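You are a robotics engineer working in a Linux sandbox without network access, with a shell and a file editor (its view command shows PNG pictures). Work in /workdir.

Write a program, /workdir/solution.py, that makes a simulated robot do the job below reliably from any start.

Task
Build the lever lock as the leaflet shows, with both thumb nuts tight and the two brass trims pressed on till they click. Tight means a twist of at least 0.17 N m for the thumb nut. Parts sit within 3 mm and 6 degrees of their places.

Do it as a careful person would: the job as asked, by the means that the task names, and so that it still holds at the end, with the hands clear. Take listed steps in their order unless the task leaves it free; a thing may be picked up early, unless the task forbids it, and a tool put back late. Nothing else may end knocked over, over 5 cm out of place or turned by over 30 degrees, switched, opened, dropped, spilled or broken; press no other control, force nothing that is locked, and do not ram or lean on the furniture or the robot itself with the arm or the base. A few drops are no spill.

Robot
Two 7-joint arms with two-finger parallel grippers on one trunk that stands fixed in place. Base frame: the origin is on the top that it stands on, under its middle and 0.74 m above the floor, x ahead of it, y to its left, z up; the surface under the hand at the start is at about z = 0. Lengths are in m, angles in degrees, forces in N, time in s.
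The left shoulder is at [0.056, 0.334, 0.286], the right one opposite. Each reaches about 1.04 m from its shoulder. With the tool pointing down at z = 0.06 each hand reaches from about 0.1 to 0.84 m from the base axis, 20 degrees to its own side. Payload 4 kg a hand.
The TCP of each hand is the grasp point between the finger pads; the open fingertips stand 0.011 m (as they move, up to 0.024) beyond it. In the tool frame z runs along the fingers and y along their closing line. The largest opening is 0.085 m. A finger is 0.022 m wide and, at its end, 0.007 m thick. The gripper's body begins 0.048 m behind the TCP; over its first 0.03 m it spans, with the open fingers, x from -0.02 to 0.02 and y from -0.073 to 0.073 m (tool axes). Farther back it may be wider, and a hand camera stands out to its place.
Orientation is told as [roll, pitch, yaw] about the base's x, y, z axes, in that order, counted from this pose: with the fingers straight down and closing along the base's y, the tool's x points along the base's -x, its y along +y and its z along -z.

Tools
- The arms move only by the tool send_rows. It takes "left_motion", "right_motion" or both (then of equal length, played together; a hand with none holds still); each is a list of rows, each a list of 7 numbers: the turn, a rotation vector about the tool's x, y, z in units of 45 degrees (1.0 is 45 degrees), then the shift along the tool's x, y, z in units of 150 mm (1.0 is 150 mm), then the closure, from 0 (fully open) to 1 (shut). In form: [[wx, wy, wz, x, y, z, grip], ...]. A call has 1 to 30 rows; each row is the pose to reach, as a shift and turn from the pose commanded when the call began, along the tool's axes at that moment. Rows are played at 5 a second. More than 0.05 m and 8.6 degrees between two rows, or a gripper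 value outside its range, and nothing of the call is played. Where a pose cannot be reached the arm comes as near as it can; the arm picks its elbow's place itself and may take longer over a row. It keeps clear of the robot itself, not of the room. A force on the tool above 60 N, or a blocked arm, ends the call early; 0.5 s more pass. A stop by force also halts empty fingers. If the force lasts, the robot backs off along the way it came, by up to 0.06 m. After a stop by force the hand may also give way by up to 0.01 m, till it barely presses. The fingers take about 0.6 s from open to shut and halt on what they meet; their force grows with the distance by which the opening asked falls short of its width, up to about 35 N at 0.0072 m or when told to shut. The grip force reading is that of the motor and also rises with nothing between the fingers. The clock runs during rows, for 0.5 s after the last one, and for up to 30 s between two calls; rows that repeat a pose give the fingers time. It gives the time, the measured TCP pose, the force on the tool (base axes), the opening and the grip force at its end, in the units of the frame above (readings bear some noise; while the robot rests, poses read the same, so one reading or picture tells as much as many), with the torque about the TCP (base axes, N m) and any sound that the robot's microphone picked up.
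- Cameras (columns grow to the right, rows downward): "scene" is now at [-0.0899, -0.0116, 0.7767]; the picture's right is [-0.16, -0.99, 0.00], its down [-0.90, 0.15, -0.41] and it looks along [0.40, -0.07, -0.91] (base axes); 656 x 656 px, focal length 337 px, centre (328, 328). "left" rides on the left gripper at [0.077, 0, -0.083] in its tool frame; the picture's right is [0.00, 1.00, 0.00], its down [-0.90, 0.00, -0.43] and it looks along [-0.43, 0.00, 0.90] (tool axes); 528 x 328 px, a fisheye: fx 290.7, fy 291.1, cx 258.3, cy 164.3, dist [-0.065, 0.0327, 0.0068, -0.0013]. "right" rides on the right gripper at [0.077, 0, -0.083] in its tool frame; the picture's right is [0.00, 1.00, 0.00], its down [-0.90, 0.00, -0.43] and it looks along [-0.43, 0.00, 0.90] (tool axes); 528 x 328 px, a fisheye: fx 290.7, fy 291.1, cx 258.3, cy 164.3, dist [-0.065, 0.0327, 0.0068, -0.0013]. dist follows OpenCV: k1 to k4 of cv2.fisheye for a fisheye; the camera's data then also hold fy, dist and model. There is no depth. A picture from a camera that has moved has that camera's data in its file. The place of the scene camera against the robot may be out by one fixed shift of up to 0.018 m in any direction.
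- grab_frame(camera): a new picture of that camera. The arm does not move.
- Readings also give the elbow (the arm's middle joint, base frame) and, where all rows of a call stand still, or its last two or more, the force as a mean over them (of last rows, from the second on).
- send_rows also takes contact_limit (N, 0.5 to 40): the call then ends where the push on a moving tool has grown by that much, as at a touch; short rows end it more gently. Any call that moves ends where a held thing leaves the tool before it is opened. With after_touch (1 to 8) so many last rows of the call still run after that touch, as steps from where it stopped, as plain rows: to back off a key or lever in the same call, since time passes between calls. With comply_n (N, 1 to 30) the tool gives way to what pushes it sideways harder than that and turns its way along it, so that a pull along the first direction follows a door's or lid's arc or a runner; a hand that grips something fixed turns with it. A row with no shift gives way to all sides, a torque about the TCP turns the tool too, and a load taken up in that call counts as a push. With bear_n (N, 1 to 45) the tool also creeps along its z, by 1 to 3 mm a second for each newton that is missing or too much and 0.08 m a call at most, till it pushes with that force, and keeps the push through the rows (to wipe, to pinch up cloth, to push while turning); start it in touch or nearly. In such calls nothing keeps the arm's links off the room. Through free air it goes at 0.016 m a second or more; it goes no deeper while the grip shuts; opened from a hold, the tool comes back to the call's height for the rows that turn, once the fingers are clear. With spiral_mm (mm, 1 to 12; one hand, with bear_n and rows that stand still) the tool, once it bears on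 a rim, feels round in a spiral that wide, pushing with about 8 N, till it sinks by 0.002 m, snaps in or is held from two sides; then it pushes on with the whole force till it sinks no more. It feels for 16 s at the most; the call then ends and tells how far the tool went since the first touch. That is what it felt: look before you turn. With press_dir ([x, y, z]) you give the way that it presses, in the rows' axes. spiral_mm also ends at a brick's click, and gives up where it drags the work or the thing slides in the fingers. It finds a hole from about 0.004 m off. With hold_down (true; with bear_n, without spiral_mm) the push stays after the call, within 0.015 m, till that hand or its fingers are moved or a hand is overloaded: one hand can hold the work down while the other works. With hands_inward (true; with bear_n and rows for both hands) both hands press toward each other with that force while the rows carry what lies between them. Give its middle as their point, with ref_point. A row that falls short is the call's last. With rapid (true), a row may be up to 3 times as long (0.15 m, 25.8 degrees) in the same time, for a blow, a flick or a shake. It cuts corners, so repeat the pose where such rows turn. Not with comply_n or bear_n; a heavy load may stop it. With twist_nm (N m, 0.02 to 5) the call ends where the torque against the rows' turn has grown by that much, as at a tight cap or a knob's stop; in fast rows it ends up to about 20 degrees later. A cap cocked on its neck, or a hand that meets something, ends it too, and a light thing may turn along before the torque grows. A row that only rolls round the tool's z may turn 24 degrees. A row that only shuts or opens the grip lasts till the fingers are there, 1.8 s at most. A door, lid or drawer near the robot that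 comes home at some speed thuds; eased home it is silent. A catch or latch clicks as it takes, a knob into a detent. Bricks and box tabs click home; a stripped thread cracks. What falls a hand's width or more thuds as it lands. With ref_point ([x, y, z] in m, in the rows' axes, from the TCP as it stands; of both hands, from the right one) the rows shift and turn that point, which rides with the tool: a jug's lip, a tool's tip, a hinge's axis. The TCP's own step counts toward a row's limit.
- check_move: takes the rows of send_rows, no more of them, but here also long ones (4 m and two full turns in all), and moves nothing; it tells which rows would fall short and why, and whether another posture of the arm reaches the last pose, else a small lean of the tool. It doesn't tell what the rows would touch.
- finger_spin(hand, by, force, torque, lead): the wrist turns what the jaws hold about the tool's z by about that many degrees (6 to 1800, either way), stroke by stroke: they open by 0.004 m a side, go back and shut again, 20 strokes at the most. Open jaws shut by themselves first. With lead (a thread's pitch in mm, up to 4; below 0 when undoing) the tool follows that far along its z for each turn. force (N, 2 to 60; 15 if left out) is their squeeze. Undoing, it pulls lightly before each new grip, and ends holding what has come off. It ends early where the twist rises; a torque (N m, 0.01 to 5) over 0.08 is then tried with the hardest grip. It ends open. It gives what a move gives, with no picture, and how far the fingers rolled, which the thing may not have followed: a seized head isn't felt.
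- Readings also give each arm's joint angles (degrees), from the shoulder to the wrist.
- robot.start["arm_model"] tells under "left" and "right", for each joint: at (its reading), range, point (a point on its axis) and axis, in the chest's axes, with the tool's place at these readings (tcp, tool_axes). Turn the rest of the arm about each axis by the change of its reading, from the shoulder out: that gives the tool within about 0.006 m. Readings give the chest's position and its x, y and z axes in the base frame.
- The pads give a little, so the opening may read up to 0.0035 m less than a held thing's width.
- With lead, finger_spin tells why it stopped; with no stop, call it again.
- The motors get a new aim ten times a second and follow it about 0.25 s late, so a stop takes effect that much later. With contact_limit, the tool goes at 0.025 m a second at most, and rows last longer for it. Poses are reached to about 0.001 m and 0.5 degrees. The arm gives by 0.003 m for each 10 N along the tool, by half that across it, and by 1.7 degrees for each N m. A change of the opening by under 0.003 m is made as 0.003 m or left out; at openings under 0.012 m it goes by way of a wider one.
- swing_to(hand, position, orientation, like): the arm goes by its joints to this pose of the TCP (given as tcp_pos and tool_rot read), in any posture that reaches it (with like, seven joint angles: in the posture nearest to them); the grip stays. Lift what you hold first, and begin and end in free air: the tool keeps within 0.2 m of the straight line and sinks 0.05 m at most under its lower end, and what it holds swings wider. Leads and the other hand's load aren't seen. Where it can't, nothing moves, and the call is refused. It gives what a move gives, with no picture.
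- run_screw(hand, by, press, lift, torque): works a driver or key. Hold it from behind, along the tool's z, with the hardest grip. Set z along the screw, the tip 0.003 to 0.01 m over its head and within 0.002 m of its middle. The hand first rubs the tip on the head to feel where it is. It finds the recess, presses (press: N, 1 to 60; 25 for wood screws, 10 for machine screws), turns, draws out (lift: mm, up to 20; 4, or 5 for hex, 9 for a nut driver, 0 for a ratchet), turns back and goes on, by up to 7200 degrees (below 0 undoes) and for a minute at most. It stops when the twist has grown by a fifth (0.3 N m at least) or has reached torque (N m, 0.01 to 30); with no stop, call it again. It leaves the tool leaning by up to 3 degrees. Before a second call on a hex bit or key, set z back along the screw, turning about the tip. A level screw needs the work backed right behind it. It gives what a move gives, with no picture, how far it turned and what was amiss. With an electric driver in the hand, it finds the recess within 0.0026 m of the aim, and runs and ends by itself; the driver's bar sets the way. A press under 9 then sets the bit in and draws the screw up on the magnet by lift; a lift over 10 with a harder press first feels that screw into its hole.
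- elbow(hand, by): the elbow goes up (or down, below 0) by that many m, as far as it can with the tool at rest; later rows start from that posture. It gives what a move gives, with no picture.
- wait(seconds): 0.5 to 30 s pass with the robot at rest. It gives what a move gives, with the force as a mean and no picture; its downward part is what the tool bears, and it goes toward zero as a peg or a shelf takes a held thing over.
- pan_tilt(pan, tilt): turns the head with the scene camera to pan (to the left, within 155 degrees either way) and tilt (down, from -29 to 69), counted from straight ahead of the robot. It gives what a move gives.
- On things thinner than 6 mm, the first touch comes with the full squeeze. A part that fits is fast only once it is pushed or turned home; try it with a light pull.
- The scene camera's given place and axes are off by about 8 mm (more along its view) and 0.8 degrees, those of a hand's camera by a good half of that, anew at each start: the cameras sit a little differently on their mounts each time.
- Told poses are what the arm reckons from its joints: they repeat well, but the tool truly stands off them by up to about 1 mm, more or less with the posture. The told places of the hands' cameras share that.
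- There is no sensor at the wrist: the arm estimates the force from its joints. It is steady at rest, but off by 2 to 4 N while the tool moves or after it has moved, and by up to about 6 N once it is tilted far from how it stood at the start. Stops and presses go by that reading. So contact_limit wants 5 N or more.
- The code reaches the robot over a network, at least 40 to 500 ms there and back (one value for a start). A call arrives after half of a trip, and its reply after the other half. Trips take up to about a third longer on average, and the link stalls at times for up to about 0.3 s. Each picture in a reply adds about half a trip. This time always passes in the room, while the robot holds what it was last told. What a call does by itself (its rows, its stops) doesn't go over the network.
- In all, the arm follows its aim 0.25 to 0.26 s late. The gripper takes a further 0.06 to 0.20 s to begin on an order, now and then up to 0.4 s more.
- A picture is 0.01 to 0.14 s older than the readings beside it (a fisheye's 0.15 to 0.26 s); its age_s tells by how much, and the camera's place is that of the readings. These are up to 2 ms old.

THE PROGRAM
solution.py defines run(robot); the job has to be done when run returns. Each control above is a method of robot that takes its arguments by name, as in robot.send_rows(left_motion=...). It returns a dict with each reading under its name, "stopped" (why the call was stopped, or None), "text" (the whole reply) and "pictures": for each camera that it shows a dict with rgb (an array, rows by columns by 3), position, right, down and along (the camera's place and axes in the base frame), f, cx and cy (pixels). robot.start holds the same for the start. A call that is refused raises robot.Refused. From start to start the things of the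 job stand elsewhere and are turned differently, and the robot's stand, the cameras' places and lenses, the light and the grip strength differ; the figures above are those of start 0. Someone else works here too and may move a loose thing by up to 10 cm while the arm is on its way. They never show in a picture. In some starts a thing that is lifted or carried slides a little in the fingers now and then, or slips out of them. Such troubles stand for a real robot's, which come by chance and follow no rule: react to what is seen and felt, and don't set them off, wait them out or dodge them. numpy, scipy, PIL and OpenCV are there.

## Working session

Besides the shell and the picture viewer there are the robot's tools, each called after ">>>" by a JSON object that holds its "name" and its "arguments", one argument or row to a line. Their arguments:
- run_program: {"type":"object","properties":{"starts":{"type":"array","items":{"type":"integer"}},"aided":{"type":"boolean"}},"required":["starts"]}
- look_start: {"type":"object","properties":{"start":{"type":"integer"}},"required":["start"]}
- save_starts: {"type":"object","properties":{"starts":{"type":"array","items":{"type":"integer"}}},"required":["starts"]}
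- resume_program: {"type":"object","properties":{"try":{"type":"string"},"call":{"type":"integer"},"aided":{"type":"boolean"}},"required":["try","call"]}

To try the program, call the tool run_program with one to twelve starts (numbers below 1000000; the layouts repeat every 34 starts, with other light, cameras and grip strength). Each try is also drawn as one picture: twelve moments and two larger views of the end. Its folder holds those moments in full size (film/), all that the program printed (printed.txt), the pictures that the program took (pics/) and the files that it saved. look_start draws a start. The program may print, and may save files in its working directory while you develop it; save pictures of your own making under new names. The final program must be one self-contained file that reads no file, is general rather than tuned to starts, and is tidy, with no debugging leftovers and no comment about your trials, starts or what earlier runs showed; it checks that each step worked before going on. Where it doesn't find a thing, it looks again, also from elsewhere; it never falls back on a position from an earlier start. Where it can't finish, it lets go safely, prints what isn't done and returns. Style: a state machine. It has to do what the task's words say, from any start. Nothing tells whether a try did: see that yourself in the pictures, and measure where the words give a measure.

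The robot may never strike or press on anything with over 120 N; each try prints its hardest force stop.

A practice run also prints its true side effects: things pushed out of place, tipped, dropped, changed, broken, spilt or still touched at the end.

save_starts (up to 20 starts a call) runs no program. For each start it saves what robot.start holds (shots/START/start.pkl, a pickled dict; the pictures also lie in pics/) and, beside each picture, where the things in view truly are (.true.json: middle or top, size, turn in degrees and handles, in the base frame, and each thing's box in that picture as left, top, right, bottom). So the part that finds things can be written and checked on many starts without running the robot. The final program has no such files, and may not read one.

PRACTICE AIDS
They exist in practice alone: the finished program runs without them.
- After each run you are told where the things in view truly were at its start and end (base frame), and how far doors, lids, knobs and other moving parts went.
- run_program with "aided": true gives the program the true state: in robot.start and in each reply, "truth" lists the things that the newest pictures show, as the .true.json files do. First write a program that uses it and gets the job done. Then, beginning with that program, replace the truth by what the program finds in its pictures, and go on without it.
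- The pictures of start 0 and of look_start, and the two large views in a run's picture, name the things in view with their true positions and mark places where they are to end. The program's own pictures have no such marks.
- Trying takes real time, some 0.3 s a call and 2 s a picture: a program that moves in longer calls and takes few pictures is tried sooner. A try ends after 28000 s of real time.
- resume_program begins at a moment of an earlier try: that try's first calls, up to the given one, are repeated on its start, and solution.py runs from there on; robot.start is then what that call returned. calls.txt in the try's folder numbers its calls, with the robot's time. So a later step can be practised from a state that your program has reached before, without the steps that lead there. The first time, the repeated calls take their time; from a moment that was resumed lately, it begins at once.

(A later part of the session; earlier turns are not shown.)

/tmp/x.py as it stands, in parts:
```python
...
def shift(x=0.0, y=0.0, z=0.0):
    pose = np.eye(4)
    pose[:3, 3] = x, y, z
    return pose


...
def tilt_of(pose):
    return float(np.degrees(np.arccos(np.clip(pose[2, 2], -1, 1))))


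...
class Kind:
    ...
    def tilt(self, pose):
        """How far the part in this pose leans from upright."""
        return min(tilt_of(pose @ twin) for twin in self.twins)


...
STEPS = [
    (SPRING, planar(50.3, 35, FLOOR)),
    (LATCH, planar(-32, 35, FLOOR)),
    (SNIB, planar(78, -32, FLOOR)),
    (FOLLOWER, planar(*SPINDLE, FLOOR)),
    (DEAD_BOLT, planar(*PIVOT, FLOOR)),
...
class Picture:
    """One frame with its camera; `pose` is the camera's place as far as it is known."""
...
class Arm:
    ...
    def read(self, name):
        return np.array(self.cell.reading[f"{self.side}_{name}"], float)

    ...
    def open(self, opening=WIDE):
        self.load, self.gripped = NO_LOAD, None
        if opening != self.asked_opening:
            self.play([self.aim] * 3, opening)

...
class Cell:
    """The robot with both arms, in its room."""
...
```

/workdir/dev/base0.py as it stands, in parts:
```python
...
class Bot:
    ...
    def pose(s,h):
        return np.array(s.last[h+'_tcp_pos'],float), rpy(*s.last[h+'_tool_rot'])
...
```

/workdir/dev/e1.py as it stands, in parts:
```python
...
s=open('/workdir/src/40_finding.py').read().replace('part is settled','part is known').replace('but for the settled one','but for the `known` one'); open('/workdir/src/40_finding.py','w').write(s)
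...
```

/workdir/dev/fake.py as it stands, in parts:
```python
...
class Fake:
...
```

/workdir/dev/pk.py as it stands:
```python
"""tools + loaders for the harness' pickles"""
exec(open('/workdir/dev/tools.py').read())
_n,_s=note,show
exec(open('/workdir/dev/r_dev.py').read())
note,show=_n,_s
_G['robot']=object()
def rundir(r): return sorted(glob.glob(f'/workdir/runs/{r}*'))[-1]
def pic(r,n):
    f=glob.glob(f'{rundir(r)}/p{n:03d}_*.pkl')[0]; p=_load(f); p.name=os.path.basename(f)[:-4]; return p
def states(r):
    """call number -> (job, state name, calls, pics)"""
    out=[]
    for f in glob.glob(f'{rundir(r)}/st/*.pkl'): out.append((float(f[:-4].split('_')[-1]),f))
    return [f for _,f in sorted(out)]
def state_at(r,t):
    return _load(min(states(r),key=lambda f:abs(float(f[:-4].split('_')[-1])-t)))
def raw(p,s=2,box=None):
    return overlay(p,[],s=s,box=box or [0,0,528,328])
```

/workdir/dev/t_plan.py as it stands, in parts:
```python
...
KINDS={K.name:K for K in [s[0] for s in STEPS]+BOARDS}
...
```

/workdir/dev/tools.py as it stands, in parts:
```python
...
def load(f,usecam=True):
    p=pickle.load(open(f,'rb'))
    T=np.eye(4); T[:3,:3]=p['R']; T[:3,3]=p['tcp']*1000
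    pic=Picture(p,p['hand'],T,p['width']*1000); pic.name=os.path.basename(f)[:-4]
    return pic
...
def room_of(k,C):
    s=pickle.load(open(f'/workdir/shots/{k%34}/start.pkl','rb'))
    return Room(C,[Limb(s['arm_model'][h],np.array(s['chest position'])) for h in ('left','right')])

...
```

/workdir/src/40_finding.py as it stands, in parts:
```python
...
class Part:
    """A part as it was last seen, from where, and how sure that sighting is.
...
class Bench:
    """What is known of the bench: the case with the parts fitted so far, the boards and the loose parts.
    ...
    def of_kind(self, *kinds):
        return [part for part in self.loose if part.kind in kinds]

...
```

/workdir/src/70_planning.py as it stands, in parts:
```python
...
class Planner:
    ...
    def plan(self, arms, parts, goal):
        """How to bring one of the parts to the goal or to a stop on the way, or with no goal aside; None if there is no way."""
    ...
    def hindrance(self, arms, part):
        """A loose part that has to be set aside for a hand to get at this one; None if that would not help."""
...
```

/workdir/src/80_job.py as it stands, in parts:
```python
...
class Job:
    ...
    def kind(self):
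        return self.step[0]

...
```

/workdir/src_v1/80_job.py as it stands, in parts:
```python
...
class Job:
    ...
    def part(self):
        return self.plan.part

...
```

```bash
cd /workdir; sed -n 1,330p src/80_job.py
```

```text
# ----------------------------------------------------------------------------------------------
# The job: a state machine in which each state is a method that gives the next one
# ----------------------------------------------------------------------------------------------

class Job:
    # How far round the place where a part was lost each search goes, and from what height.
    SEARCHES = (130, 190), (200, 160), (np.inf, 240), (90, 130), (np.inf, 170), (np.inf, 200)

    def __init__(self, robot):
        self.cell = Cell(robot)
        self.lookout = Lookout(self.cell)
        self.bench = self.planner = self.plan = self.part = self.goal = self.held = None
        self.errand = self.hindrance = self.lost = None
        self.entry, self.gauged, self.placed = 0.0, 0.0, False
        self.tries, self.poked, self.flaws = collections.Counter(), [], []

    def run(self, state):
        while state:
            try:
                state = state()
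            except (Trouble, ArithmeticError, LookupError, RuntimeError, ValueError, cv2.error) as trouble:
                print(f"{self.kind.name}: {trouble}")
                state = self.note_slip if isinstance(trouble, Slipped) else self.recover
            except Stuck as reason:
                print(f"{self.kind.name}: {reason}")
                state = self.pass_over if self.placed else self.give_up

    @property
    def arm(self):
        return self.plan.arm

    @property
    def step(self):
        """The leaflet's next step, or that of a part which has to be set aside first."""
        return self.errand or STEPS[min(len(self.bench.fitted), len(STEPS) - 1) if self.bench else 0]

    @property
    def kind(self):
        return self.step[0]

    @property
    def trims(self):
        """The fitted trims with their places, the last one first."""
        return [(kind, place) for kind, place in self.bench.fitted[::-1] if kind in TRIMS]

    @property
    def unclicked(self):
        """How many of those are not held fast. A trim snaps as it goes home, and pops if it comes off."""
        return len(self.trims) - self.cell.sounds["snap"] + self.cell.sounds["pop"]

    def seat(self, case):
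        """The pose in which the next part is let go."""
        return case @ shift(z=self.kind.drop) @ self.step[1]

    def count(self, what, limit):
        self.tries[what] += 1
        if self.tries[what] > limit:
            raise Stuck(f"too many tries to {what}")
        return self.tries[what]

    # Looking round

    def find_case(self):
        turn_of_head = (None, 0, 40, -40)[self.count("find the case", 4) - 1]
        reply = self.cell.reading
        if turn_of_head is not None:
            self.cell.call("pan_tilt", pan=turn_of_head, tilt=60)
            reply = self.cell.call("grab_frame", camera="scene")
        limbs = [arm.limb for arm in self.cell.arms]
        for _, guess in case_guesses(Picture(reply["pictures"]["scene"], "scene"))[:3]:
            self.cell.room = Room(level(guess), limbs)
            picture, _ = self.lookout.look(apply(level(guess), grid((-90, 0, 90), (-80, 0, 80), 30)), 160, sight=300)
            case, worth = spot_case(picture, level(guess))
            note("case", case[:3, 3], yaw_of(case), worth)
            if worth > (0.55 if turn_of_head is None else 0.45):
                self.cell.room = Room(level(case), limbs)
                self.bench = Bench(level(case), self.cell.room)
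                self.planner = Planner(self.bench)
                self.bench.observe(picture)
                return self.survey
        return self.find_case

    def scan(self, spots, height, kinds):
        """Looks at the spots until all parts of these kinds have been seen for sure."""
        while len(spots) > 2 and set(kinds) & set(self.bench.missing()):
            try:
                picture, shown = self.lookout.look(spots, height, sight=1.9 * height)
            except NoWay:
                return
            self.bench.observe(picture)
            note("scan", len(spots), shown.sum(), [kind.name for kind in self.bench.missing()])
            if not shown.any():
                return
            spots = spots[~shown]

    def survey(self):
        self.scan(self.bench.spots(), 240, self.bench.wanted)
        return self.choose

    def resurvey(self):
        """Drops the leads that seem to be false, and looks all over the bench for the part lying in its usual way."""
        strayed, self.bench.strayed = self.bench.strayed, None
        for part in self.bench.of_kind(self.kind):
            if part.strayed:
                self.bench.replace(part)
        self.scan(self.bench.spots(), 200, [self.kind])
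        self.bench.strayed = strayed
        for part in self.bench.of_kind(self.kind):
            part.strayed = strayed is self.kind
        return self.choose

    def seek(self):
        """Looks for the next part round the place where it was lost and all over the bench, in turn."""
        attempt = self.count("find it", len(self.SEARCHES))
        spots, (radius, height) = self.bench.spots(), self.SEARCHES[attempt - 1]
        if attempt > 1:
            self.bench.strayed = self.kind
        if attempt > 3:
            self.bench.maybe_inside = True
        if self.lost is not None:
            self.scan(spots[length((spots - self.lost)[:, :2]) < radius], height, [self.kind])
        elif radius == np.inf:
            self.scan(spots, height, [self.kind])
        return self.seek if len(self.bench.of_kind(self.kind)) < self.bench.wanted.count(self.kind) else self.choose

    def lose(self, point):
        self.lost, self.tries["find it"], self.bench.maybe_inside = point, 0, self.bench.in_case(point, 55)

    def doubt(self, pose):
        """Notes that the part may lie anyhow near this pose."""
        self.bench.replace(self.part, Part(self.kind, pose, Bench.DOUBTFUL + 0.01, strayed=True))
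        self.bench.strayed = self.kind
        self.lose(apply(pose, self.kind.middle))
        return self.choose

    def miss(self, pictures):
        """Forgets the part, which is not where it was thought to be, and looks for it elsewhere in these pictures."""
        self.bench.refute(self.part)
        for picture in pictures:
            self.bench.observe(picture)
        self.tries["miss"] += 1
        return self.resurvey if self.tries["miss"] % 4 == 3 else self.seek

    def examine(self):
        """Looks from two sides at a part that has strayed, to learn how it lies."""
        self.count("make out how it lies", 36)
        part, (kind, place), pictures = self.part, self.step, []
        spots = np.r_[part.points[::len(part.points) // 24 + 1], part.middle + grid((-25, 0, 25), (-25, 0, 25), 5)]
        with contextlib.suppress(NoWay):
            for _ in range(2):
                eyes = [picture.eye for picture in pictures]
                pictures.append(self.lookout.look(spots, 130, eyes, 290, self.bench.things(part))[0])
        if not pictures:
            return self.miss(pictures)
        near = length((part.middle - apply(self.bench.case @ place, kind.middle))[:2]) < 30
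        if kind not in FELT and near and self.settle(self.bench.sits(pictures, kind, place)):
            return self.note_done
        found = self.bench.identify(pictures, part)
        note("examined", found.worth, found.middle, found.middle - part.middle, kind.tilt(found.pose), self.astray(found))
        for picture in pictures: show(picture, [(kind.shape, found.pose)])
        if found.worth < (0.54 if kind is FOLLOWER else 0.45):
            return self.miss(pictures)
        found.worth, found.views = max(found.worth, Bench.SURE + 0.01), pictures
        self.bench.replace(part, found)
        self.part, self.lost = found, found.middle
        if kind not in FELT and np.all(self.astray(found) < (2.2, 4.5)) and self.settle(place):
            return self.note_done
        self.placed &= np.all(self.astray(found) < (6, 15))
        self.bench.observe(pictures[-1], found)
        return self.choose

    def astray(self, part):
        """By what distance and angle the part is off its place in the lock."""
        place, middle = self.bench.case @ self.step[1], shift(*part.kind.middle)
        return min((apart(part.pose @ twin @ middle, place @ middle) for twin in part.kind.twins), key=lambda off: off[1])

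    # Taking a part

    def choose(self):
        if self.trims and self.unclicked > 0 and self.tries["press"] < 10:
            return self.press
        if len(self.bench.fitted) == len(STEPS):
            return self.finish
        blocker = self.hindrance if self.hindrance in self.bench.loose else self.bench.in_the_way(*STEPS[len(self.bench.fitted)])
        blocker = not self.placed and self.tries["clear the way"] < 9 and blocker
        self.errand = blocker and (blocker.kind, dict(STEPS)[blocker.kind])
        self.tries["clear the way"] += bool(blocker)
        parts = [blocker] if blocker else self.bench.of_kind(self.kind)
        parts = [part for part in parts if part.strayed][:1] or parts
        if not parts:
            return self.seek
        self.part = parts[0]
        if self.part.strayed and not self.part.views:
            return self.examine
        willing = [arm for arm in self.cell.arms if self.tries[arm.side] <= self.tries[self.cell.other(arm).side] + 1]
        goal = None if blocker else self.seat(self.bench.case)
        plan = self.planner.plan(willing, parts, goal) or (len(willing) < 2 and self.planner.plan(self.cell.arms, parts, goal))
        if not plan:
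            attempt = self.count("find a way to take it", 6)
            self.hindrance = not blocker and len(self.part.views) > 1 and self.planner.hindrance(self.cell.arms, self.part)
            note("no plan", self.hindrance and self.hindrance.kind.name)
            if self.hindrance:
                return self.choose
            return self.resurvey if attempt == 3 and not self.placed else self.doubt(self.part.pose)
        self.plan, self.part = plan, plan.part
        note("plan", self.kind.name, self.arm.side, plan.cost, plan.final, 180 - tilt_of(plan.take.tool), 180 - tilt_of(plan.put.tool), plan.take.cost, plan.put.cost, plan.width, self.kind.tilt(plan.put.pose))
        return self.approach

    def hover(self, tool, distance, least):
        """The pose this far back from the given one, raised till the fingers can open, and how far they can: `least` or more."""
        pose = backed(tool, distance)
        headroom = Relief(pose[:3, 3], self.bench.things()).headroom(apply(pose, hand_points(WIDE, 50, 15)), 6)
        pose = shift(z=max(0, 6 - headroom)) @ pose
        clear = (opening for opening in (WIDE, 65, 45) if self.cell.room.clearance(apply(pose, hand_points(opening))) > 5)
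        return pose, max(least, next(clear, least))

    def approach(self):
        """Goes over the part and looks whether it still lies as it did."""
        self.count("get at it", 28)
        arm, part, take = self.arm, self.part, self.plan.take
        hover, opening = self.hover(take.tool, 45, take.opening)
        if opening < arm.asked_opening:
            arm.open(opening)
        self.cell.travel(arm, [raised(hover), hover, take.tool])
        arm.move(hover, opening, step=25, rest=1)
        picture, known = arm.look(), len(part.views) > 1 or part.strayed
        if self.bench.share_shown(picture, part) < 0.35:
            note("hidden", self.bench.share_shown(picture, part))
            return self.grasp if part.views else self.doubt(part.pose)
        now = self.bench.confirm(picture, part) if known else self.bench.measure(picture, part)
        note("close look", now.worth, (inverse(part.pose) @ now.pose)[:3, 3], rotation_vector(inverse(part.pose) @ now.pose), len(part.views))
        if part.strayed: show(picture, [(part.kind.shape, now.pose)])
        if now.worth < 0.27:
            self.lose(part.middle)
            return self.miss([picture])
        if known:
            self.plan = self.plan._replace(take=take._replace(tool=now.pose @ inverse(part.pose) @ take.tool))
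            part.pose = now.pose
            return self.grasp
        if now.worth < 0.46:
            return self.doubt(now.pose)
        part.pose, part.worth, part.eye, part.views = now.pose, max(now.worth, Bench.SURE + 0.01), now.eye, now.views
        self.bench.observe(picture, part)
        again = self.planner.stand(self.plan, part.pose)
        if again and again.cost < take.cost + 1 and np.all(apart(again.tool, take.tool) < (15, 25)):
            self.plan = self.plan._replace(take=again)
            return self.grasp
        state = self.choose()
        if state == self.approach and self.part is part and self.arm is arm:
            if np.all(apart(self.plan.take.tool, take.tool) < (15, 25)):
                return self.grasp
        return state

    def grasp(self):
        arm, take, width = self.arm, self.plan.take, self.plan.width
        arm.move(self.hover(take.tool, 30, take.opening)[0], take.opening, step=15, rest=2)
        fingers = apply(take.tool, hand_points(take.opening))
        depth = -Relief(take.tool[:3, 3], self.bench.things()).headroom(fingers, 12)
        arm.move(backed(take.tool, min(max(depth, 0) + 8, length((arm.aim - take.tool)[:3, 3]))), step=6)
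        arm.feel(take.tool, step=2)
        off = (inverse(arm.tool) @ take.tool)[:3, 3]
        note("down", off, take.opening, arm.opening)
        blocked = arm.tool[2, 3] - take.tool[2, 3] > 2.5 or length(off) > 4
        if blocked or not arm.close_on(width):
            note("closed", arm.opening, width)
            if arm.opening < 2:
                self.bench.refute(self.part)
            arm.open(take.opening)
            self.doubt(self.part.pose)
            raise Trouble("the fingers met something beside it" if blocked else "the fingers did not close on it")
        note("closed", arm.opening, width, arm.read("ft_force"))
        self.plan = self.plan._replace(held=shift(off[0], 0, off[2]) @ self.plan.held)
        arm.load, arm.gripped, self.placed = load_of(self.kind, self.plan.held), arm.opening, False
        closed = arm.aim
        if self.kind in FELT and self.plan.final and self.astray(self.part)[0] < 9:
            if self.kind is KEY:
                return self.release
            if arm.move(shift(z=10) @ closed, step=2, contact_limit=12):
                arm.move(closed)
                self.goal = level(closed @ self.plan.held, self.seat(self.bench.case)[2, 3])
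                return self.screw
        arm.move(shift(z=20) @ closed, step=5)
        return self.gauge if self.kind is KNOB and self.plan.final else self.carry

    def gauge(self):
        """Measures how the knob's square spindle is turned, over the bench against several backgrounds."""
        arm, held, base = self.arm, self.plan.held, shift(z=20) @ self.plan.take.tool
        points, things = np.r_[apply(held, KNOB.shape.points), hand_points(self.plan.width)], self.bench.things(self.part)
        base = shift(z=max(0, 10 - Relief(base[:3, 3], things).headroom(apply(base, points), 45))) @ base
        if length((base - arm.aim)[:2, 3]) > 10:
            self.cell.bring(arm, [base], points, things)
        self.tries["gauge"] += 1
        self.gauged, pictures = arm.opening, []
        for z, yaw in (0, 0), (15, 0), (15, 30), (15, -30), (40, -60), (40, 0), (40, 60):
            tool = about(base, yaw) @ shift(z=z) @ base
            if not yaw or self.cell.passes(arm, tool):
                arm.move(tool, step=15)
                if self.rolled():
                    return self.gauge
                pictures.append(arm.look())
        heads = [inverse(picture.tool) @ fit([picture], KNOB_HEAD, picture.tool @ held, [1, 1, 1, 0.5, 0.5, 0]) for picture in pictures]
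        held = held @ turn(z=see_spindle(pictures, np.median(heads, 0)))
        note("gauge", yaw_of(inverse(self.plan.held) @ held), np.array([see_spindle(pictures[k::2], np.median(heads, 0)) for k in (0, 1)]))
        self.plan = self.plan._replace(held=held)
        put = self.planner.stand(self.plan, self.seat(self.bench.case), seat=True)
        if not put:
            return self.set_down
        self.plan = self.plan._replace(put=put)
        return self.carry

    def rolled(self):
        """Whether the knob's faceted head has rolled between the pads since it was gauged, as their opening tells."""
        return self.kind is KNOB and abs(self.arm.opening - self.gauged) > 0.25 and self.tries["gauge"] < 5

    # Putting it in its place

    def carry(self):
        arm, put = self.arm, self.plan.put
        points = np.r_[apply(put.pose, self.kind.shape.points), apply(put.tool, hand_points(self.plan.width))]
        self.entry = max(self.kind.entry, -Relief(put.pose[:3, 3], self.bench.things(self.part)).headroom(points, 3))
        self.goal, self.held = put.pose, self.plan.held
        above = shift(z=self.entry + 6) @ put.pose @ inverse(self.plan.held)
        turns = strokes(put.pose, put.tool) if self.plan.final and self.kind is NUT else []
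        self.cell.bring(arm, [above, put.tool, *turns], apply(inverse(put.tool), points), self.bench.things(self.part))
        arm.move(above, step=6)
        self.tries["insert"] = 0
        return self.align if self.plan.final else self.insert
```

```bash
cd /workdir; cat dev/t_pinch.py; echo ------; cat /tmp/f.py; echo ------; cat /tmp/b.py; echo -----; cat /tmp/c.py; echo ----; cat /tmp/d.py; ls -la /tmp/*.pkl; nproc; free -g
```

```text
# planner on the last states of runs that ended without a plan
exec(open('/workdir/dev/pk.py').read())
note=lambda *a:None; show=note
ims=[]
for r in sys.argv[1:]:
    for f in states(r)[::-1]:
        job,name,calls,npic=_load(f)
        K=STEPS[len(job.bench.fitted)][0]; parts=[q for q in job.bench.of_kind(K) if q.strayed and len(q.views)>1]
        if parts: break
    else: print(r,'none'); continue
    part=parts[0]; pl=Planner(job.bench); pl.begun=time.process_time(); t=time.time()
    print(r,K.name,'at',apply(inverse(job.bench.case),part.middle).round(),'tilt %.0f'%K.tilt(part.pose),end=' ')
    p=pl._lift(job.cell.arms,part,holds_of(K,True),(0,15,-15,30,-30)); print('| old',p and round(p.cost,1),'%.0fs'%(time.time()-t),end=' '); t=time.time()
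    H=pinches_of(part); q=pl._lift(job.cell.arms,part,H,[0]); print('| pinches',len(H.costs),q and (round(q.cost,1),q.width,round(q.take.opening,1),round(180-tilt_of(q.take.tool))),'%.0fs'%(time.time()-t),flush=True)
    q=q or p; v=part.views[-1]; v.name=r; v.tints={}
    ims.append(overlay(v,[(K.shape,part.pose)]+([(FINGER_BODY,T) for T in finger_poses(q.take.tool,q.take.opening)] if q else []),s=3,pad=(95,75)))
tile(ims,'/workdir/v/m.png',3)
------
exec(open('/workdir/dev/pk.py').read())
note=lambda *a:None; show=note
for f in states('041_start630')[::-1]:
    job,name,calls,npic=_load(f); K=STEPS[len(job.bench.fitted)][0]; parts=[q for q in job.bench.of_kind(K) if q.strayed and len(q.views)>1]
    if parts: break
part=parts[0]; pl=Planner(job.bench); H=pinches_of(part); s=pl.site(part,part.pose,H); C=inverse(job.bench.case)
print(apply(C,part.points).min(0),apply(C,part.points).max(0),(C@part.pose).round(2))
rows=[]
for h in range(len(H.costs)):
    T=part.pose@H.tools[h]; p=apply(T,hand_points(H.widths[h]+1.5)); rows.append((s.around.headroom(p),h))
for hr,h in sorted(rows,reverse=True)[:12]:
    T=C@part.pose@H.tools[h]; print(round(float(hr),1),H.widths[h],round(H.costs[h],1),apply(T,[0,0,tip_depth(H.widths[h])]).round(1),T[:3,2].round(2),T[:3,1].round(2),s.floors[h],np.isfinite(s.floors[h]) and s.fingers(h,0))
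------
exec(open('/workdir/dev/cl.py').read())
exec(open('/workdir/dev/fake.py').read().split('\n',2)[2])
Arm.picture=lambda s,f: Picture(f,s.side,s.tool,s.opening)
_nn=note
note=lambda *a:None; show=note
b,P=replay('042_start637',8)
print([(q.kind.name,q.middle.round().tolist(),round(yaw_of(q.pose))) for q in b.of_kind(*BOARDS)], b.case[:3,3])
for K,G in STEPS[:9]:
    b.fitted.append((K,G)); b.loose=[q for q in b.loose if q.kind is not K]
K,G=STEPS[9]; b.loose=[q for q in b.loose if q.kind is not K]
T=planar(382,-83,0,-93)@K.rests[0]; part=Part(K,T,1,strayed=True); b.loose.append(part)
f=b.identify(P[-2:],part); print(f.worth,f.middle,K.tilt(f.pose),yaw_of(f.pose))
pickle.dump(dict(case=b.case,loose=[(q.kind.name,q.pose,q.worth,0) for q in b.loose],found=f.pose),open('/tmp/b637.pkl','wb'))
cell=Cell(Fake(25)); pl=Planner(b)
for pose in T,f.pose:
    part.pose=pose; t=time.time(); p=pl.plan(cell.arms,[part],b.case@shift(z=K.drop)@G); print(p and (p.cost,p.width,p.final),time.time()-t)
-----
exec(open('/workdir/dev/fake.py').read())
src=open('/workdir/dev/t_plan.py').read(); exec(src[src.index('KINDS='):src.index("if __name__")])
Arm.picture=lambda s,f: Picture(f,s.side,s.tool,s.opening)
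d=pickle.load(open('/tmp/b637.pkl','rb')); C=d['case']; b=Bench(C,room_of(25,C)); b.fitted=STEPS[:9]
b.loose=[Part(KINDS[n],T,w) for n,T,w,_ in d['loose']]; K,G=STEPS[9]; part=b.of_kind(K)[0]; part.pose=d['found']; part.strayed=True
cell=Cell(Fake(25)); pl=Planner(b); holds=holds_of(K,True)
print(apply(inverse(C),part.middle), part.points[:,2].min(), apply(inverse(C),b.of_kind(LEVER_BOARD)[0].middle))
s=pl.site(part,part.pose,holds); ok=np.flatnonzero(np.isfinite(s.floors)); print(len(ok),len(holds.costs))
print(collections.Counter(holds.widths[ok]))
for h in np.flatnonzero(holds.widths==63):
    T=part.pose@holds.tools[h]
    if T[2,2]<-0.999:
        c=apply(T,hand_corners(64.5)); print(h,T[:3,3].round(1),s.floors[h],round(float(s.around.headroom(c)),2),round(float(s._own_room(c)),2),s.fingers(h,0) if np.isfinite(s.floors[h]) else '')
for h in ok:
    T=part.pose@holds.tools[h]; print(h,T[:3,3].round(1),180-tilt_of(T),s.floors[h],s.fingers(h,0),tumbles(K,holds.tools[h],63,[])[2].min(),s._own_room(apply(T,hand_points(64.5)),way_out(T)))
    for spare in 10,4,1:
        p=apply(T,hand_points(63,63+spare)); print('   ',spare,s.around.headroom(p),s._own_room(p[-2*len(FINGER_BODY.points):],way_out(T)),b.room.clearance(p[::7]))
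----
exec(open('/workdir/dev/cl.py').read())
exec(open('/workdir/dev/fake.py').read().split('\n',2)[2])
Arm.picture=lambda s,f: Picture(f,s.side,s.tool,s.opening)
note=lambda *a:None; show=note
b,P=replay('042_start638',7)
print([(q.kind.name,q.middle.round().tolist(),round(yaw_of(q.pose))) for q in b.loose if length(q.middle-(528,162,0))<130], b.case[:3,3])
K,G=STEPS[0]; b.loose=[q for q in b.loose if q.kind is not K]
T=planar(528,162,0,174)@K.rests[0]; part=Part(K,T,1,strayed=True); b.loose.append(part)
f=b.identify(P[-2:],part); print(f.worth,f.middle,K.tilt(f.pose),yaw_of(f.pose)); part.pose=f.pose
pickle.dump(dict(case=b.case,loose=[(q.kind.name,q.pose,q.worth,0) for q in b.loose],found=f.pose),open('/tmp/b638.pkl','wb'))
cell=Cell(Fake(26)); pl=Planner(b); full=list(b.loose)
for gone in ([KNOB],[KEY],[KNOB,KEY],[KNOB,KEY,KEY_BOARD]):
    b.loose=[q for q in full if q.kind not in gone]
    t=time.time(); p=pl.plan(cell.arms,[part],b.case@shift(z=K.drop)@G); print([g.name for g in gone],p and (p.cost,p.width,p.final,180-tilt_of(p.take.tool)),time.time()-t)
-rw-r--r-- 1 agent agent     2986 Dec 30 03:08 /tmp/b637.pkl
-rw-r--r-- 1 agent agent     4593 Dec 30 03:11 /tmp/b638.pkl
-rw-r--r-- 1 agent agent 13575264 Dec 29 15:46 /tmp/foll.pkl
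-rw-r--r-- 1 agent agent    15639 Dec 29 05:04 /tmp/i0.pkl
-rw-r--r-- 1 agent agent     9027 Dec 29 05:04 /tmp/i1.pkl
-rw-r--r-- 1 agent agent      284 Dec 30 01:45 /tmp/moved_26_1_0.pkl
-rw-r--r-- 1 agent agent      284 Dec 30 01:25 /tmp/moved_28_0_11.pkl
-rw-r--r-- 1 agent agent      284 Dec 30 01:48 /tmp/moved_28_1_11.pkl
-rw-r--r-- 1 agent agent      284 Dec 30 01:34 /tmp/moved_4_1_19.pkl
-rw-r--r-- 1 agent agent      284 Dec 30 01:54 /tmp/moved_4_2_19.pkl
-rw-r--r-- 1 agent agent     6908 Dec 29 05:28 /tmp/np_12_00.pkl
-rw-r--r-- 1 agent agent     6908 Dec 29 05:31 /tmp/np_25_01.pkl
-rw-r--r-- 1 agent agent     6911 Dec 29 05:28 /tmp/np_6_01.pkl
-rw-r--r-- 1 agent agent     6075 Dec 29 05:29 /tmp/np_6_07.pkl
-rw-r--r-- 1 agent agent     5786 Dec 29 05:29 /tmp/np_6_09.pkl
2
               total        used        free      shared  buff/cache   available
Mem:               3           0           2           0           0           3
Swap:              0           0           0
```

```bash
cd /workdir; cat > /tmp/e.py <<'EOF'
exec(open('/workdir/dev/fake.py').read())
src=open('/workdir/dev/t_plan.py').read(); exec(src[src.index('KINDS='):src.index("if __name__")])
Arm.picture=lambda s,f: Picture(f,s.side,s.tool,s.opening)
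note=lambda *a:None; show=note
for name,lay,n in ('637',25,9),('638',26,0):
    d=pickle.load(open(f'/tmp/b{name}.pkl','rb')); C=d['case']; b=Bench(C,room_of(lay,C)); b.fitted=STEPS[:n]
    b.loose=[Part(KINDS[k],T,w) for k,T,w,_ in d['loose']]; K,G=STEPS[n]; part=b.of_kind(K)[0]; part.pose=d['found']; part.strayed=True
    cell=Cell(Fake(lay)); pl=Planner(b); t=time.time()
    p=pl.plan(cell.arms,[part],C@shift(z=K.drop)@G); print(name,K.name,p and (p.cost,p.width,p.final,180-tilt_of(p.take.tool),p.take.opening),time.time()-t,flush=True)
    if not p:
        t=time.time(); h=pl.hindrance(cell.arms,part); print('hindrance',h and h.kind.name,time.time()-t)
        if h:
            t=time.time(); p=pl.plan(cell.arms,[h],None); print('aside',p and (p.cost,p.width,p.put.pose[:3,3],h.kind.tilt(p.put.pose)),time.time()-t)
            if p:
                h.pose=p.put.pose; t=time.time(); p=pl.plan(cell.arms,[part],C@shift(z=K.drop)@G); print('then',p and (p.cost,p.width,p.final,180-tilt_of(p.take.tool),p.take.opening),time.time()-t)
EOF
python /tmp/e.py
```

```text
637 purple lever (np.float64(47.61542848091264), np.float64(63.0), False, 2.2588727404126985e-06, np.float64(67.5)) 0.6967761516571045
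638 spring None 18.458229780197144
hindrance knob 2.7410991191864014
aside (np.float64(0.09201447336355373), np.int64(36), array([193.08, 250.64,   0.  ]), 0.0) 5.157867193222046
then (np.float64(13.79820209452077), np.float64(12.8), True, 3.1292432261947454, np.float64(23.3)) 7.66797661781311
```

```bash
cd /workdir; sed -n 330,583p src/80_job.py
```

```text
    def align(self):
        """Measures the case and the held part in one picture, so that the camera's own errors cancel."""
        if self.rolled():
            return self.gauge
        arm, plan = self.arm, self.plan
        picture = arm.look()
        held = see_held(picture, self.kind, self.held, 0.05 if self.tries["insert"] else 0.25)
        case, borne_out = see_case(picture, self.bench.case, [(self.kind.shape, arm.tool @ held)], self.bench.assembly())
        grip = shift(z=tip_depth(arm.opening) - 5); change = inverse(grip) @ held @ inverse(self.held) @ grip
        note("align", borne_out, (inverse(self.bench.case) @ case)[:3, 3], "held", change[:3, 3], rotation_vector(change))
        show(picture, [(self.bench.assembly(), case), (self.kind.shape, arm.tool @ held)])
        if borne_out < 0.25 or np.any(apart(case, self.bench.case) > (4, 2)):
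            case = self.bench.case
        self.plan = plan._replace(held=held)
        if np.any(apart(inverse(held), inverse(self.held)) > (2.5, 4)):
            self.held = held
            self.count("follow its slides", 8)
            put = self.planner.stand(self.plan, self.seat(self.bench.case), seat=True)
            note("slid", put and put.cost)
            if not put:
                return self.set_down
            self.plan = self.plan._replace(put=put)
            arm.load = load_of(self.kind, held)
            if np.any(apart(put.tool, plan.put.tool) > (15, 20)):
                return self.carry
        twin = inverse(self.seat(self.bench.case)) @ self.plan.put.pose
        self.goal = level(self.seat(case), self.seat(case)[2, 3]) @ twin
        return self.insert

    def insert(self):
        """Lowers the part by feel. Where it does not go in, it is measured anew, and then tried a little to each side."""
        arm, failures = self.arm, self.tries["insert"]
        aside = ((0, 0), (0, 0), (1.2, 0), (-1.2, 0), (0, 1), (0, -1), (2.4, 0), (-2.4, 0), (3.6, 0), (-3.6, 0))
        self.goal = shift(*apply(turn(z=yaw_of(arm.aim @ DOWN)), [*aside[failures], 0])) @ self.goal
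        target = self.goal @ inverse(self.plan.held)
        berth = self.kind.berth * self.plan.final * self.bench.case[:3, 0]
        above = shift(*berth + (self.entry + 2) * UP) @ target
        arm.move(above, step=4)
        if not berth.any() or arm.feel(shift(z=2) @ target):
            arm.feel(shift(z=-2) @ target)
        note("insert", (inverse(self.bench.case) @ arm.tool - inverse(self.bench.case) @ target)[:3, 3], arm.read("ft_force"))
        if not self.plan.final:
            return self.release
        gap = arm.tool[2, 3] - target[2, 3]
        if gap > self.kind.slack:
            self.tries["insert"] += 1
            arm.move(shift(z=4) @ above, step=4)
            if self.tries["insert"] == (4 if self.kind is COVER else len(aside)):
                raise Trouble("it does not go into its place")
            if arm.opening > arm.gripped + 0.3 and self.kind is not KNOB:
                raise Trouble("it has tipped between the pads")
            return self.gauge if self.kind is KNOB and self.tries["insert"] == 4 and self.tries["gauge"] < 3 else self.align
        if self.kind is NUT and gap < 3:
            arm.move(shift(z=4) @ above, step=4)
            self.plan = self.plan._replace(held=self.plan.held @ NUT.turned(x=180))
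            raise Trouble("it slides down its stud, so it is upside down")
        return {NUT: self.screw, KNOB: self.centre}.get(self.kind, self.release)

    def screw(self):
        """Runs the nut down in strokes round its stud, until the fingers slip on it under a firm twist.

        That twist rises and falls as the pads pass the nut's flats, so the last strokes end at different angles."""
        arm, seated = self.arm, self.goal @ inverse(self.plan.held)
        height, start, end = arm.tool[2, 3] - seated[2, 3], STROKE / 2, -STROKE / 2

        def sweep(first, last, z):
            return [about(self.goal, yaw) @ shift(z=z) @ seated for yaw in np.linspace(first, last, 13)]

        arm.play(sweep(0, end, height - 1.5))
        arm.load, arm.gripped = NO_LOAD, None
        idle, firm, cuts = [0.0], 0, itertools.cycle((0, 15, 7.5, 22.5))
        while firm < 3 and height > -4:
            back = sweep(end, start, max(height, 0))
            end = start - STROKE + next(cuts) * (height < 3)
            arm.play([arm.aim, *back, back[-1], *sweep(start, end, max(height, 0) - 0.3)], [self.plan.put.opening] * 14 + [0] * 14)
            if not arm.holds(self.plan.width):
                break
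            height -= (start - end) / 360 * PITCH
            firm += arm.twist - np.median(idle) > TIGHT and height < 3
            idle += [arm.twist] * bool(height > 3)
            note("~stroke", height, arm.twist, yaw_of(arm.tool @ inverse(arm.aim)), arm.read("wrist_torque")[2], arm.read("ft_force"), arm.opening)
        if firm < 3:
            arm.open(self.plan.put.opening)
            self.doubt(shift(z=max(height, 0)) @ self.goal)
            raise Trouble("it did not run down tight")
        note("tight", height)
        return self.release

    def centre(self):
        """Turns the knob gently to the end of its play and from there to the middle, setting the follower straight on the way.

        Meanwhile it is lifted a little, so that its collar does not drag the trim."""
        arm, twists, lift = self.arm, [], 2
        seated = shift(z=(arm.tool - arm.aim)[2, 3] + lift) @ arm.aim
        hand, around = hand_points(self.plan.width), Relief(self.goal[:3, 3], self.bench.things(self.part))

        def turned(share):
            return about(self.goal, share * KNOB_PLAY) @ seated

        def free(tool):
            return self.cell.passes(arm, tool) and around.headroom(apply(tool, hand)) > 0

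        way = next((way for way in (1, -1) if all(free(turned(way * share)) for share in (-1, 1, 2))), None)
        note("centre", way)
        if way is None:
            return self.release
        arm.move(seated, step=2)
        for share in np.linspace(0, 2, 19):
            arm.play([turned(way * share)] * 2)
            twists.append(way * arm.twist)
            note("~centre", way * share * KNOB_PLAY, arm.twist, arm.opening)
            if len(twists) > 3 and np.median(twists[:-2]) - max(twists[-2:]) > 0.2:
                break
        end = yaw_of(arm.tool @ inverse(seated)) / KNOB_PLAY
        note("centred", (end - way) * KNOB_PLAY)
        for back in 1.5, 1:
            arm.move(turned(end - way * back), rest=1)
        arm.move(shift(z=-lift) @ arm.aim, step=1)
        return self.release

    def release(self):
        arm, part, put = self.arm, self.part, self.plan.put
        arm.play([arm.tool if self.kind.drop else arm.aim])
        arm.open(put.opening)
        self.placed, self.hindrance = self.plan.final, None
        part.pose, part.eye, part.views = put.pose, put.pose[:3, 3] + 300 * UP, []
        if not self.plan.final and self.kind.tilt(put.pose) > 12:
            self.planner.tumbled.append(-put.pose[2, :3])
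            arm.move(shift(*15 * way_out(arm.aim)[:2]) @ arm.aim, step=3)
        hover, opening = self.hover(arm.aim, 45, put.opening)
        arm.move(backed(arm.aim, 15), step=4)
        arm.move(hover, step=12)
        if self.plan.final:
            part.pose = shift(z=-self.kind.drop) @ put.pose
            arm.open(opening)
            return self.inspect
        self.count("take it anew", 14)
        return self.doubt(put.pose) if part.strayed else self.choose

    def inspect(self):
        """Looks whether the part sits in its place. A nut that came tight, a trim that clicked and a key that went down do."""
        kind, place = self.step
        felt = kind in FELT or (kind in TRIMS and self.unclicked < 0)
        if self.settle(place if felt else self.bench.sits([self.arm.look()], kind, place)):
            return self.note_done
        self.count("get it to sit right", 4)
        return self.doubt(self.part.pose)

    def settle(self, place):
        """Notes where in the case the part sits; tells whether it does."""
        self.goal = place
        return place is not None

    def note_done(self):
        self.bench.fitted.append((self.kind, self.goal))
        self.bench.replace(self.part)
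        self.bench.strayed = self.lost = None
        self.bench.maybe_inside = self.placed = False
        self.bench.add([])
        for notes in self.tries, self.poked, self.planner.failed, self.planner.tumbled:
            notes.clear()
        return self.choose

    def press(self):
        """Rubs a trim round with the fingertips so that it finds its recess, and pushes harder and harder until it clicks.

        The fitted trims take turns, since a sound does not tell which one came off. The knob, once in, passes the push on."""
        kind, place = self.trims[self.tries["press"] % len(self.trims)]
        self.tries["press"] += 1
        if kind is ROUND_TRIM and len(self.bench.fitted) == len(STEPS):
            kind, place = self.bench.fitted[-1]
        pokes = self.planner.pokes([self.arm, self.cell.other(self.arm)], Part(kind, shift(z=-0.5) @ self.bench.case @ place))
        arm, tool = next((poke for poke in pokes if all(apart(poke[1], old)[1] > 55 for old in self.poked[-3:])), pokes[0])
        above, before = shift(z=12) @ tool, self.unclicked
        self.cell.travel(arm, [raised(above), tool])
        arm.move(above, POKE, step=15, rest=1)
        arm.feel(shift(z=-4) @ tool)
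        self.poked.append(tool)
        touch = arm.aim
        note("~touch", arm.read("ft_force"), (arm.tool - tool)[:3, 3])
        if kind is not KNOB:
            arm.play([shift(*apply(turn(z=45 * row), (min(row, 24 - row, 8) / 5, 0, -3))) @ touch for row in range(25)])
        while self.unclicked >= before and length(arm.read("ft_force")) < 53 and touch[2, 3] - arm.aim[2, 3] < 32:
            note("~push", touch[2, 3] - arm.aim[2, 3], arm.read("ft_force"), (arm.tool - tool)[:3, 3], arm.opening)
            if arm.move(shift(z=-3 if length(arm.read("ft_force")) < 44 else -1.2) @ arm.aim, step=1, rest=1):
                break
        note("press", kind.name, dict(self.cell.sounds), arm.read("ft_force"), (arm.tool - tool)[:3, 3], 180 - tilt_of(tool))
        arm.move(above, step=5)
        arm.rise()
        return self.choose

    # Troubles, and the end

    def note_slip(self):
        pose = self.arm.tool @ self.plan.held
        fall = Relief(pose[:3, 3], self.bench.things(self.part)).headroom(apply(pose, self.kind.shape.points))
        self.doubt(shift(z=-max(fall, 0)) @ pose)
        self.count("hold it", 8)
        self.back_off()
        return self.choose

    def back_off(self):
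        self.arm.move(backed(self.arm.tool, 20), step=5)
        self.arm.rise()

    def recover(self):
        self.count("get over troubles", 10)
        if self.plan is None:
            return self.choose if self.bench else self.find_case
        self.tries[self.arm.side] += 1
        self.planner.failed.append((self.plan.put if self.arm.gripped else self.plan.take).tool)
        if self.arm.gripped:
            return self.set_down
        self.back_off()
        if self.tries["get over troubles"] > 1:
            self.cell.stand_back(self.bench.case[:3, 3] + 200 * UP)
        return self.choose

    def set_down(self):
        """Plans to let the held part go at a free spot, or else where it was taken."""
        plan, take = self.plan, self.plan.take
        self.plan = self.planner.way_down(plan) or plan._replace(held=inverse(take.tool) @ take.pose, put=take, final=False)
        self.part.strayed = True
        return self.carry

    def pass_over(self):
        """Goes on after a part that was felt to go down into its place, and that no picture shows to be off it."""
        self.flaws.append(f"the {self.kind.name} may not sit right")
        self.goal = self.step[1]
        return self.note_done

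    def give_up(self):
        for arm in self.cell.arms:
            with contextlib.suppress(Trouble):
                if arm.gripped:
                    arm.feel(shift(z=-arm.aim[2, 3]) @ arm.aim, step=3)
                    arm.open(arm.opening + 6)
            with contextlib.suppress(Trouble):
                arm.rise()
        left = STEPS[len(self.bench.fitted):] if self.bench else STEPS
        print("Not done:", ", ".join(kind.name for kind, _ in left))

    def finish(self):
        for arm in self.cell.arms:
            arm.rise()
        if self.unclicked > 0:
            self.flaws.append("a trim does not click home")
        print("Not done: " + ", ".join(self.flaws) if self.flaws else "The lock is built.")


def run(robot):
    job = Job(robot)
    job.run(job.find_case)
```

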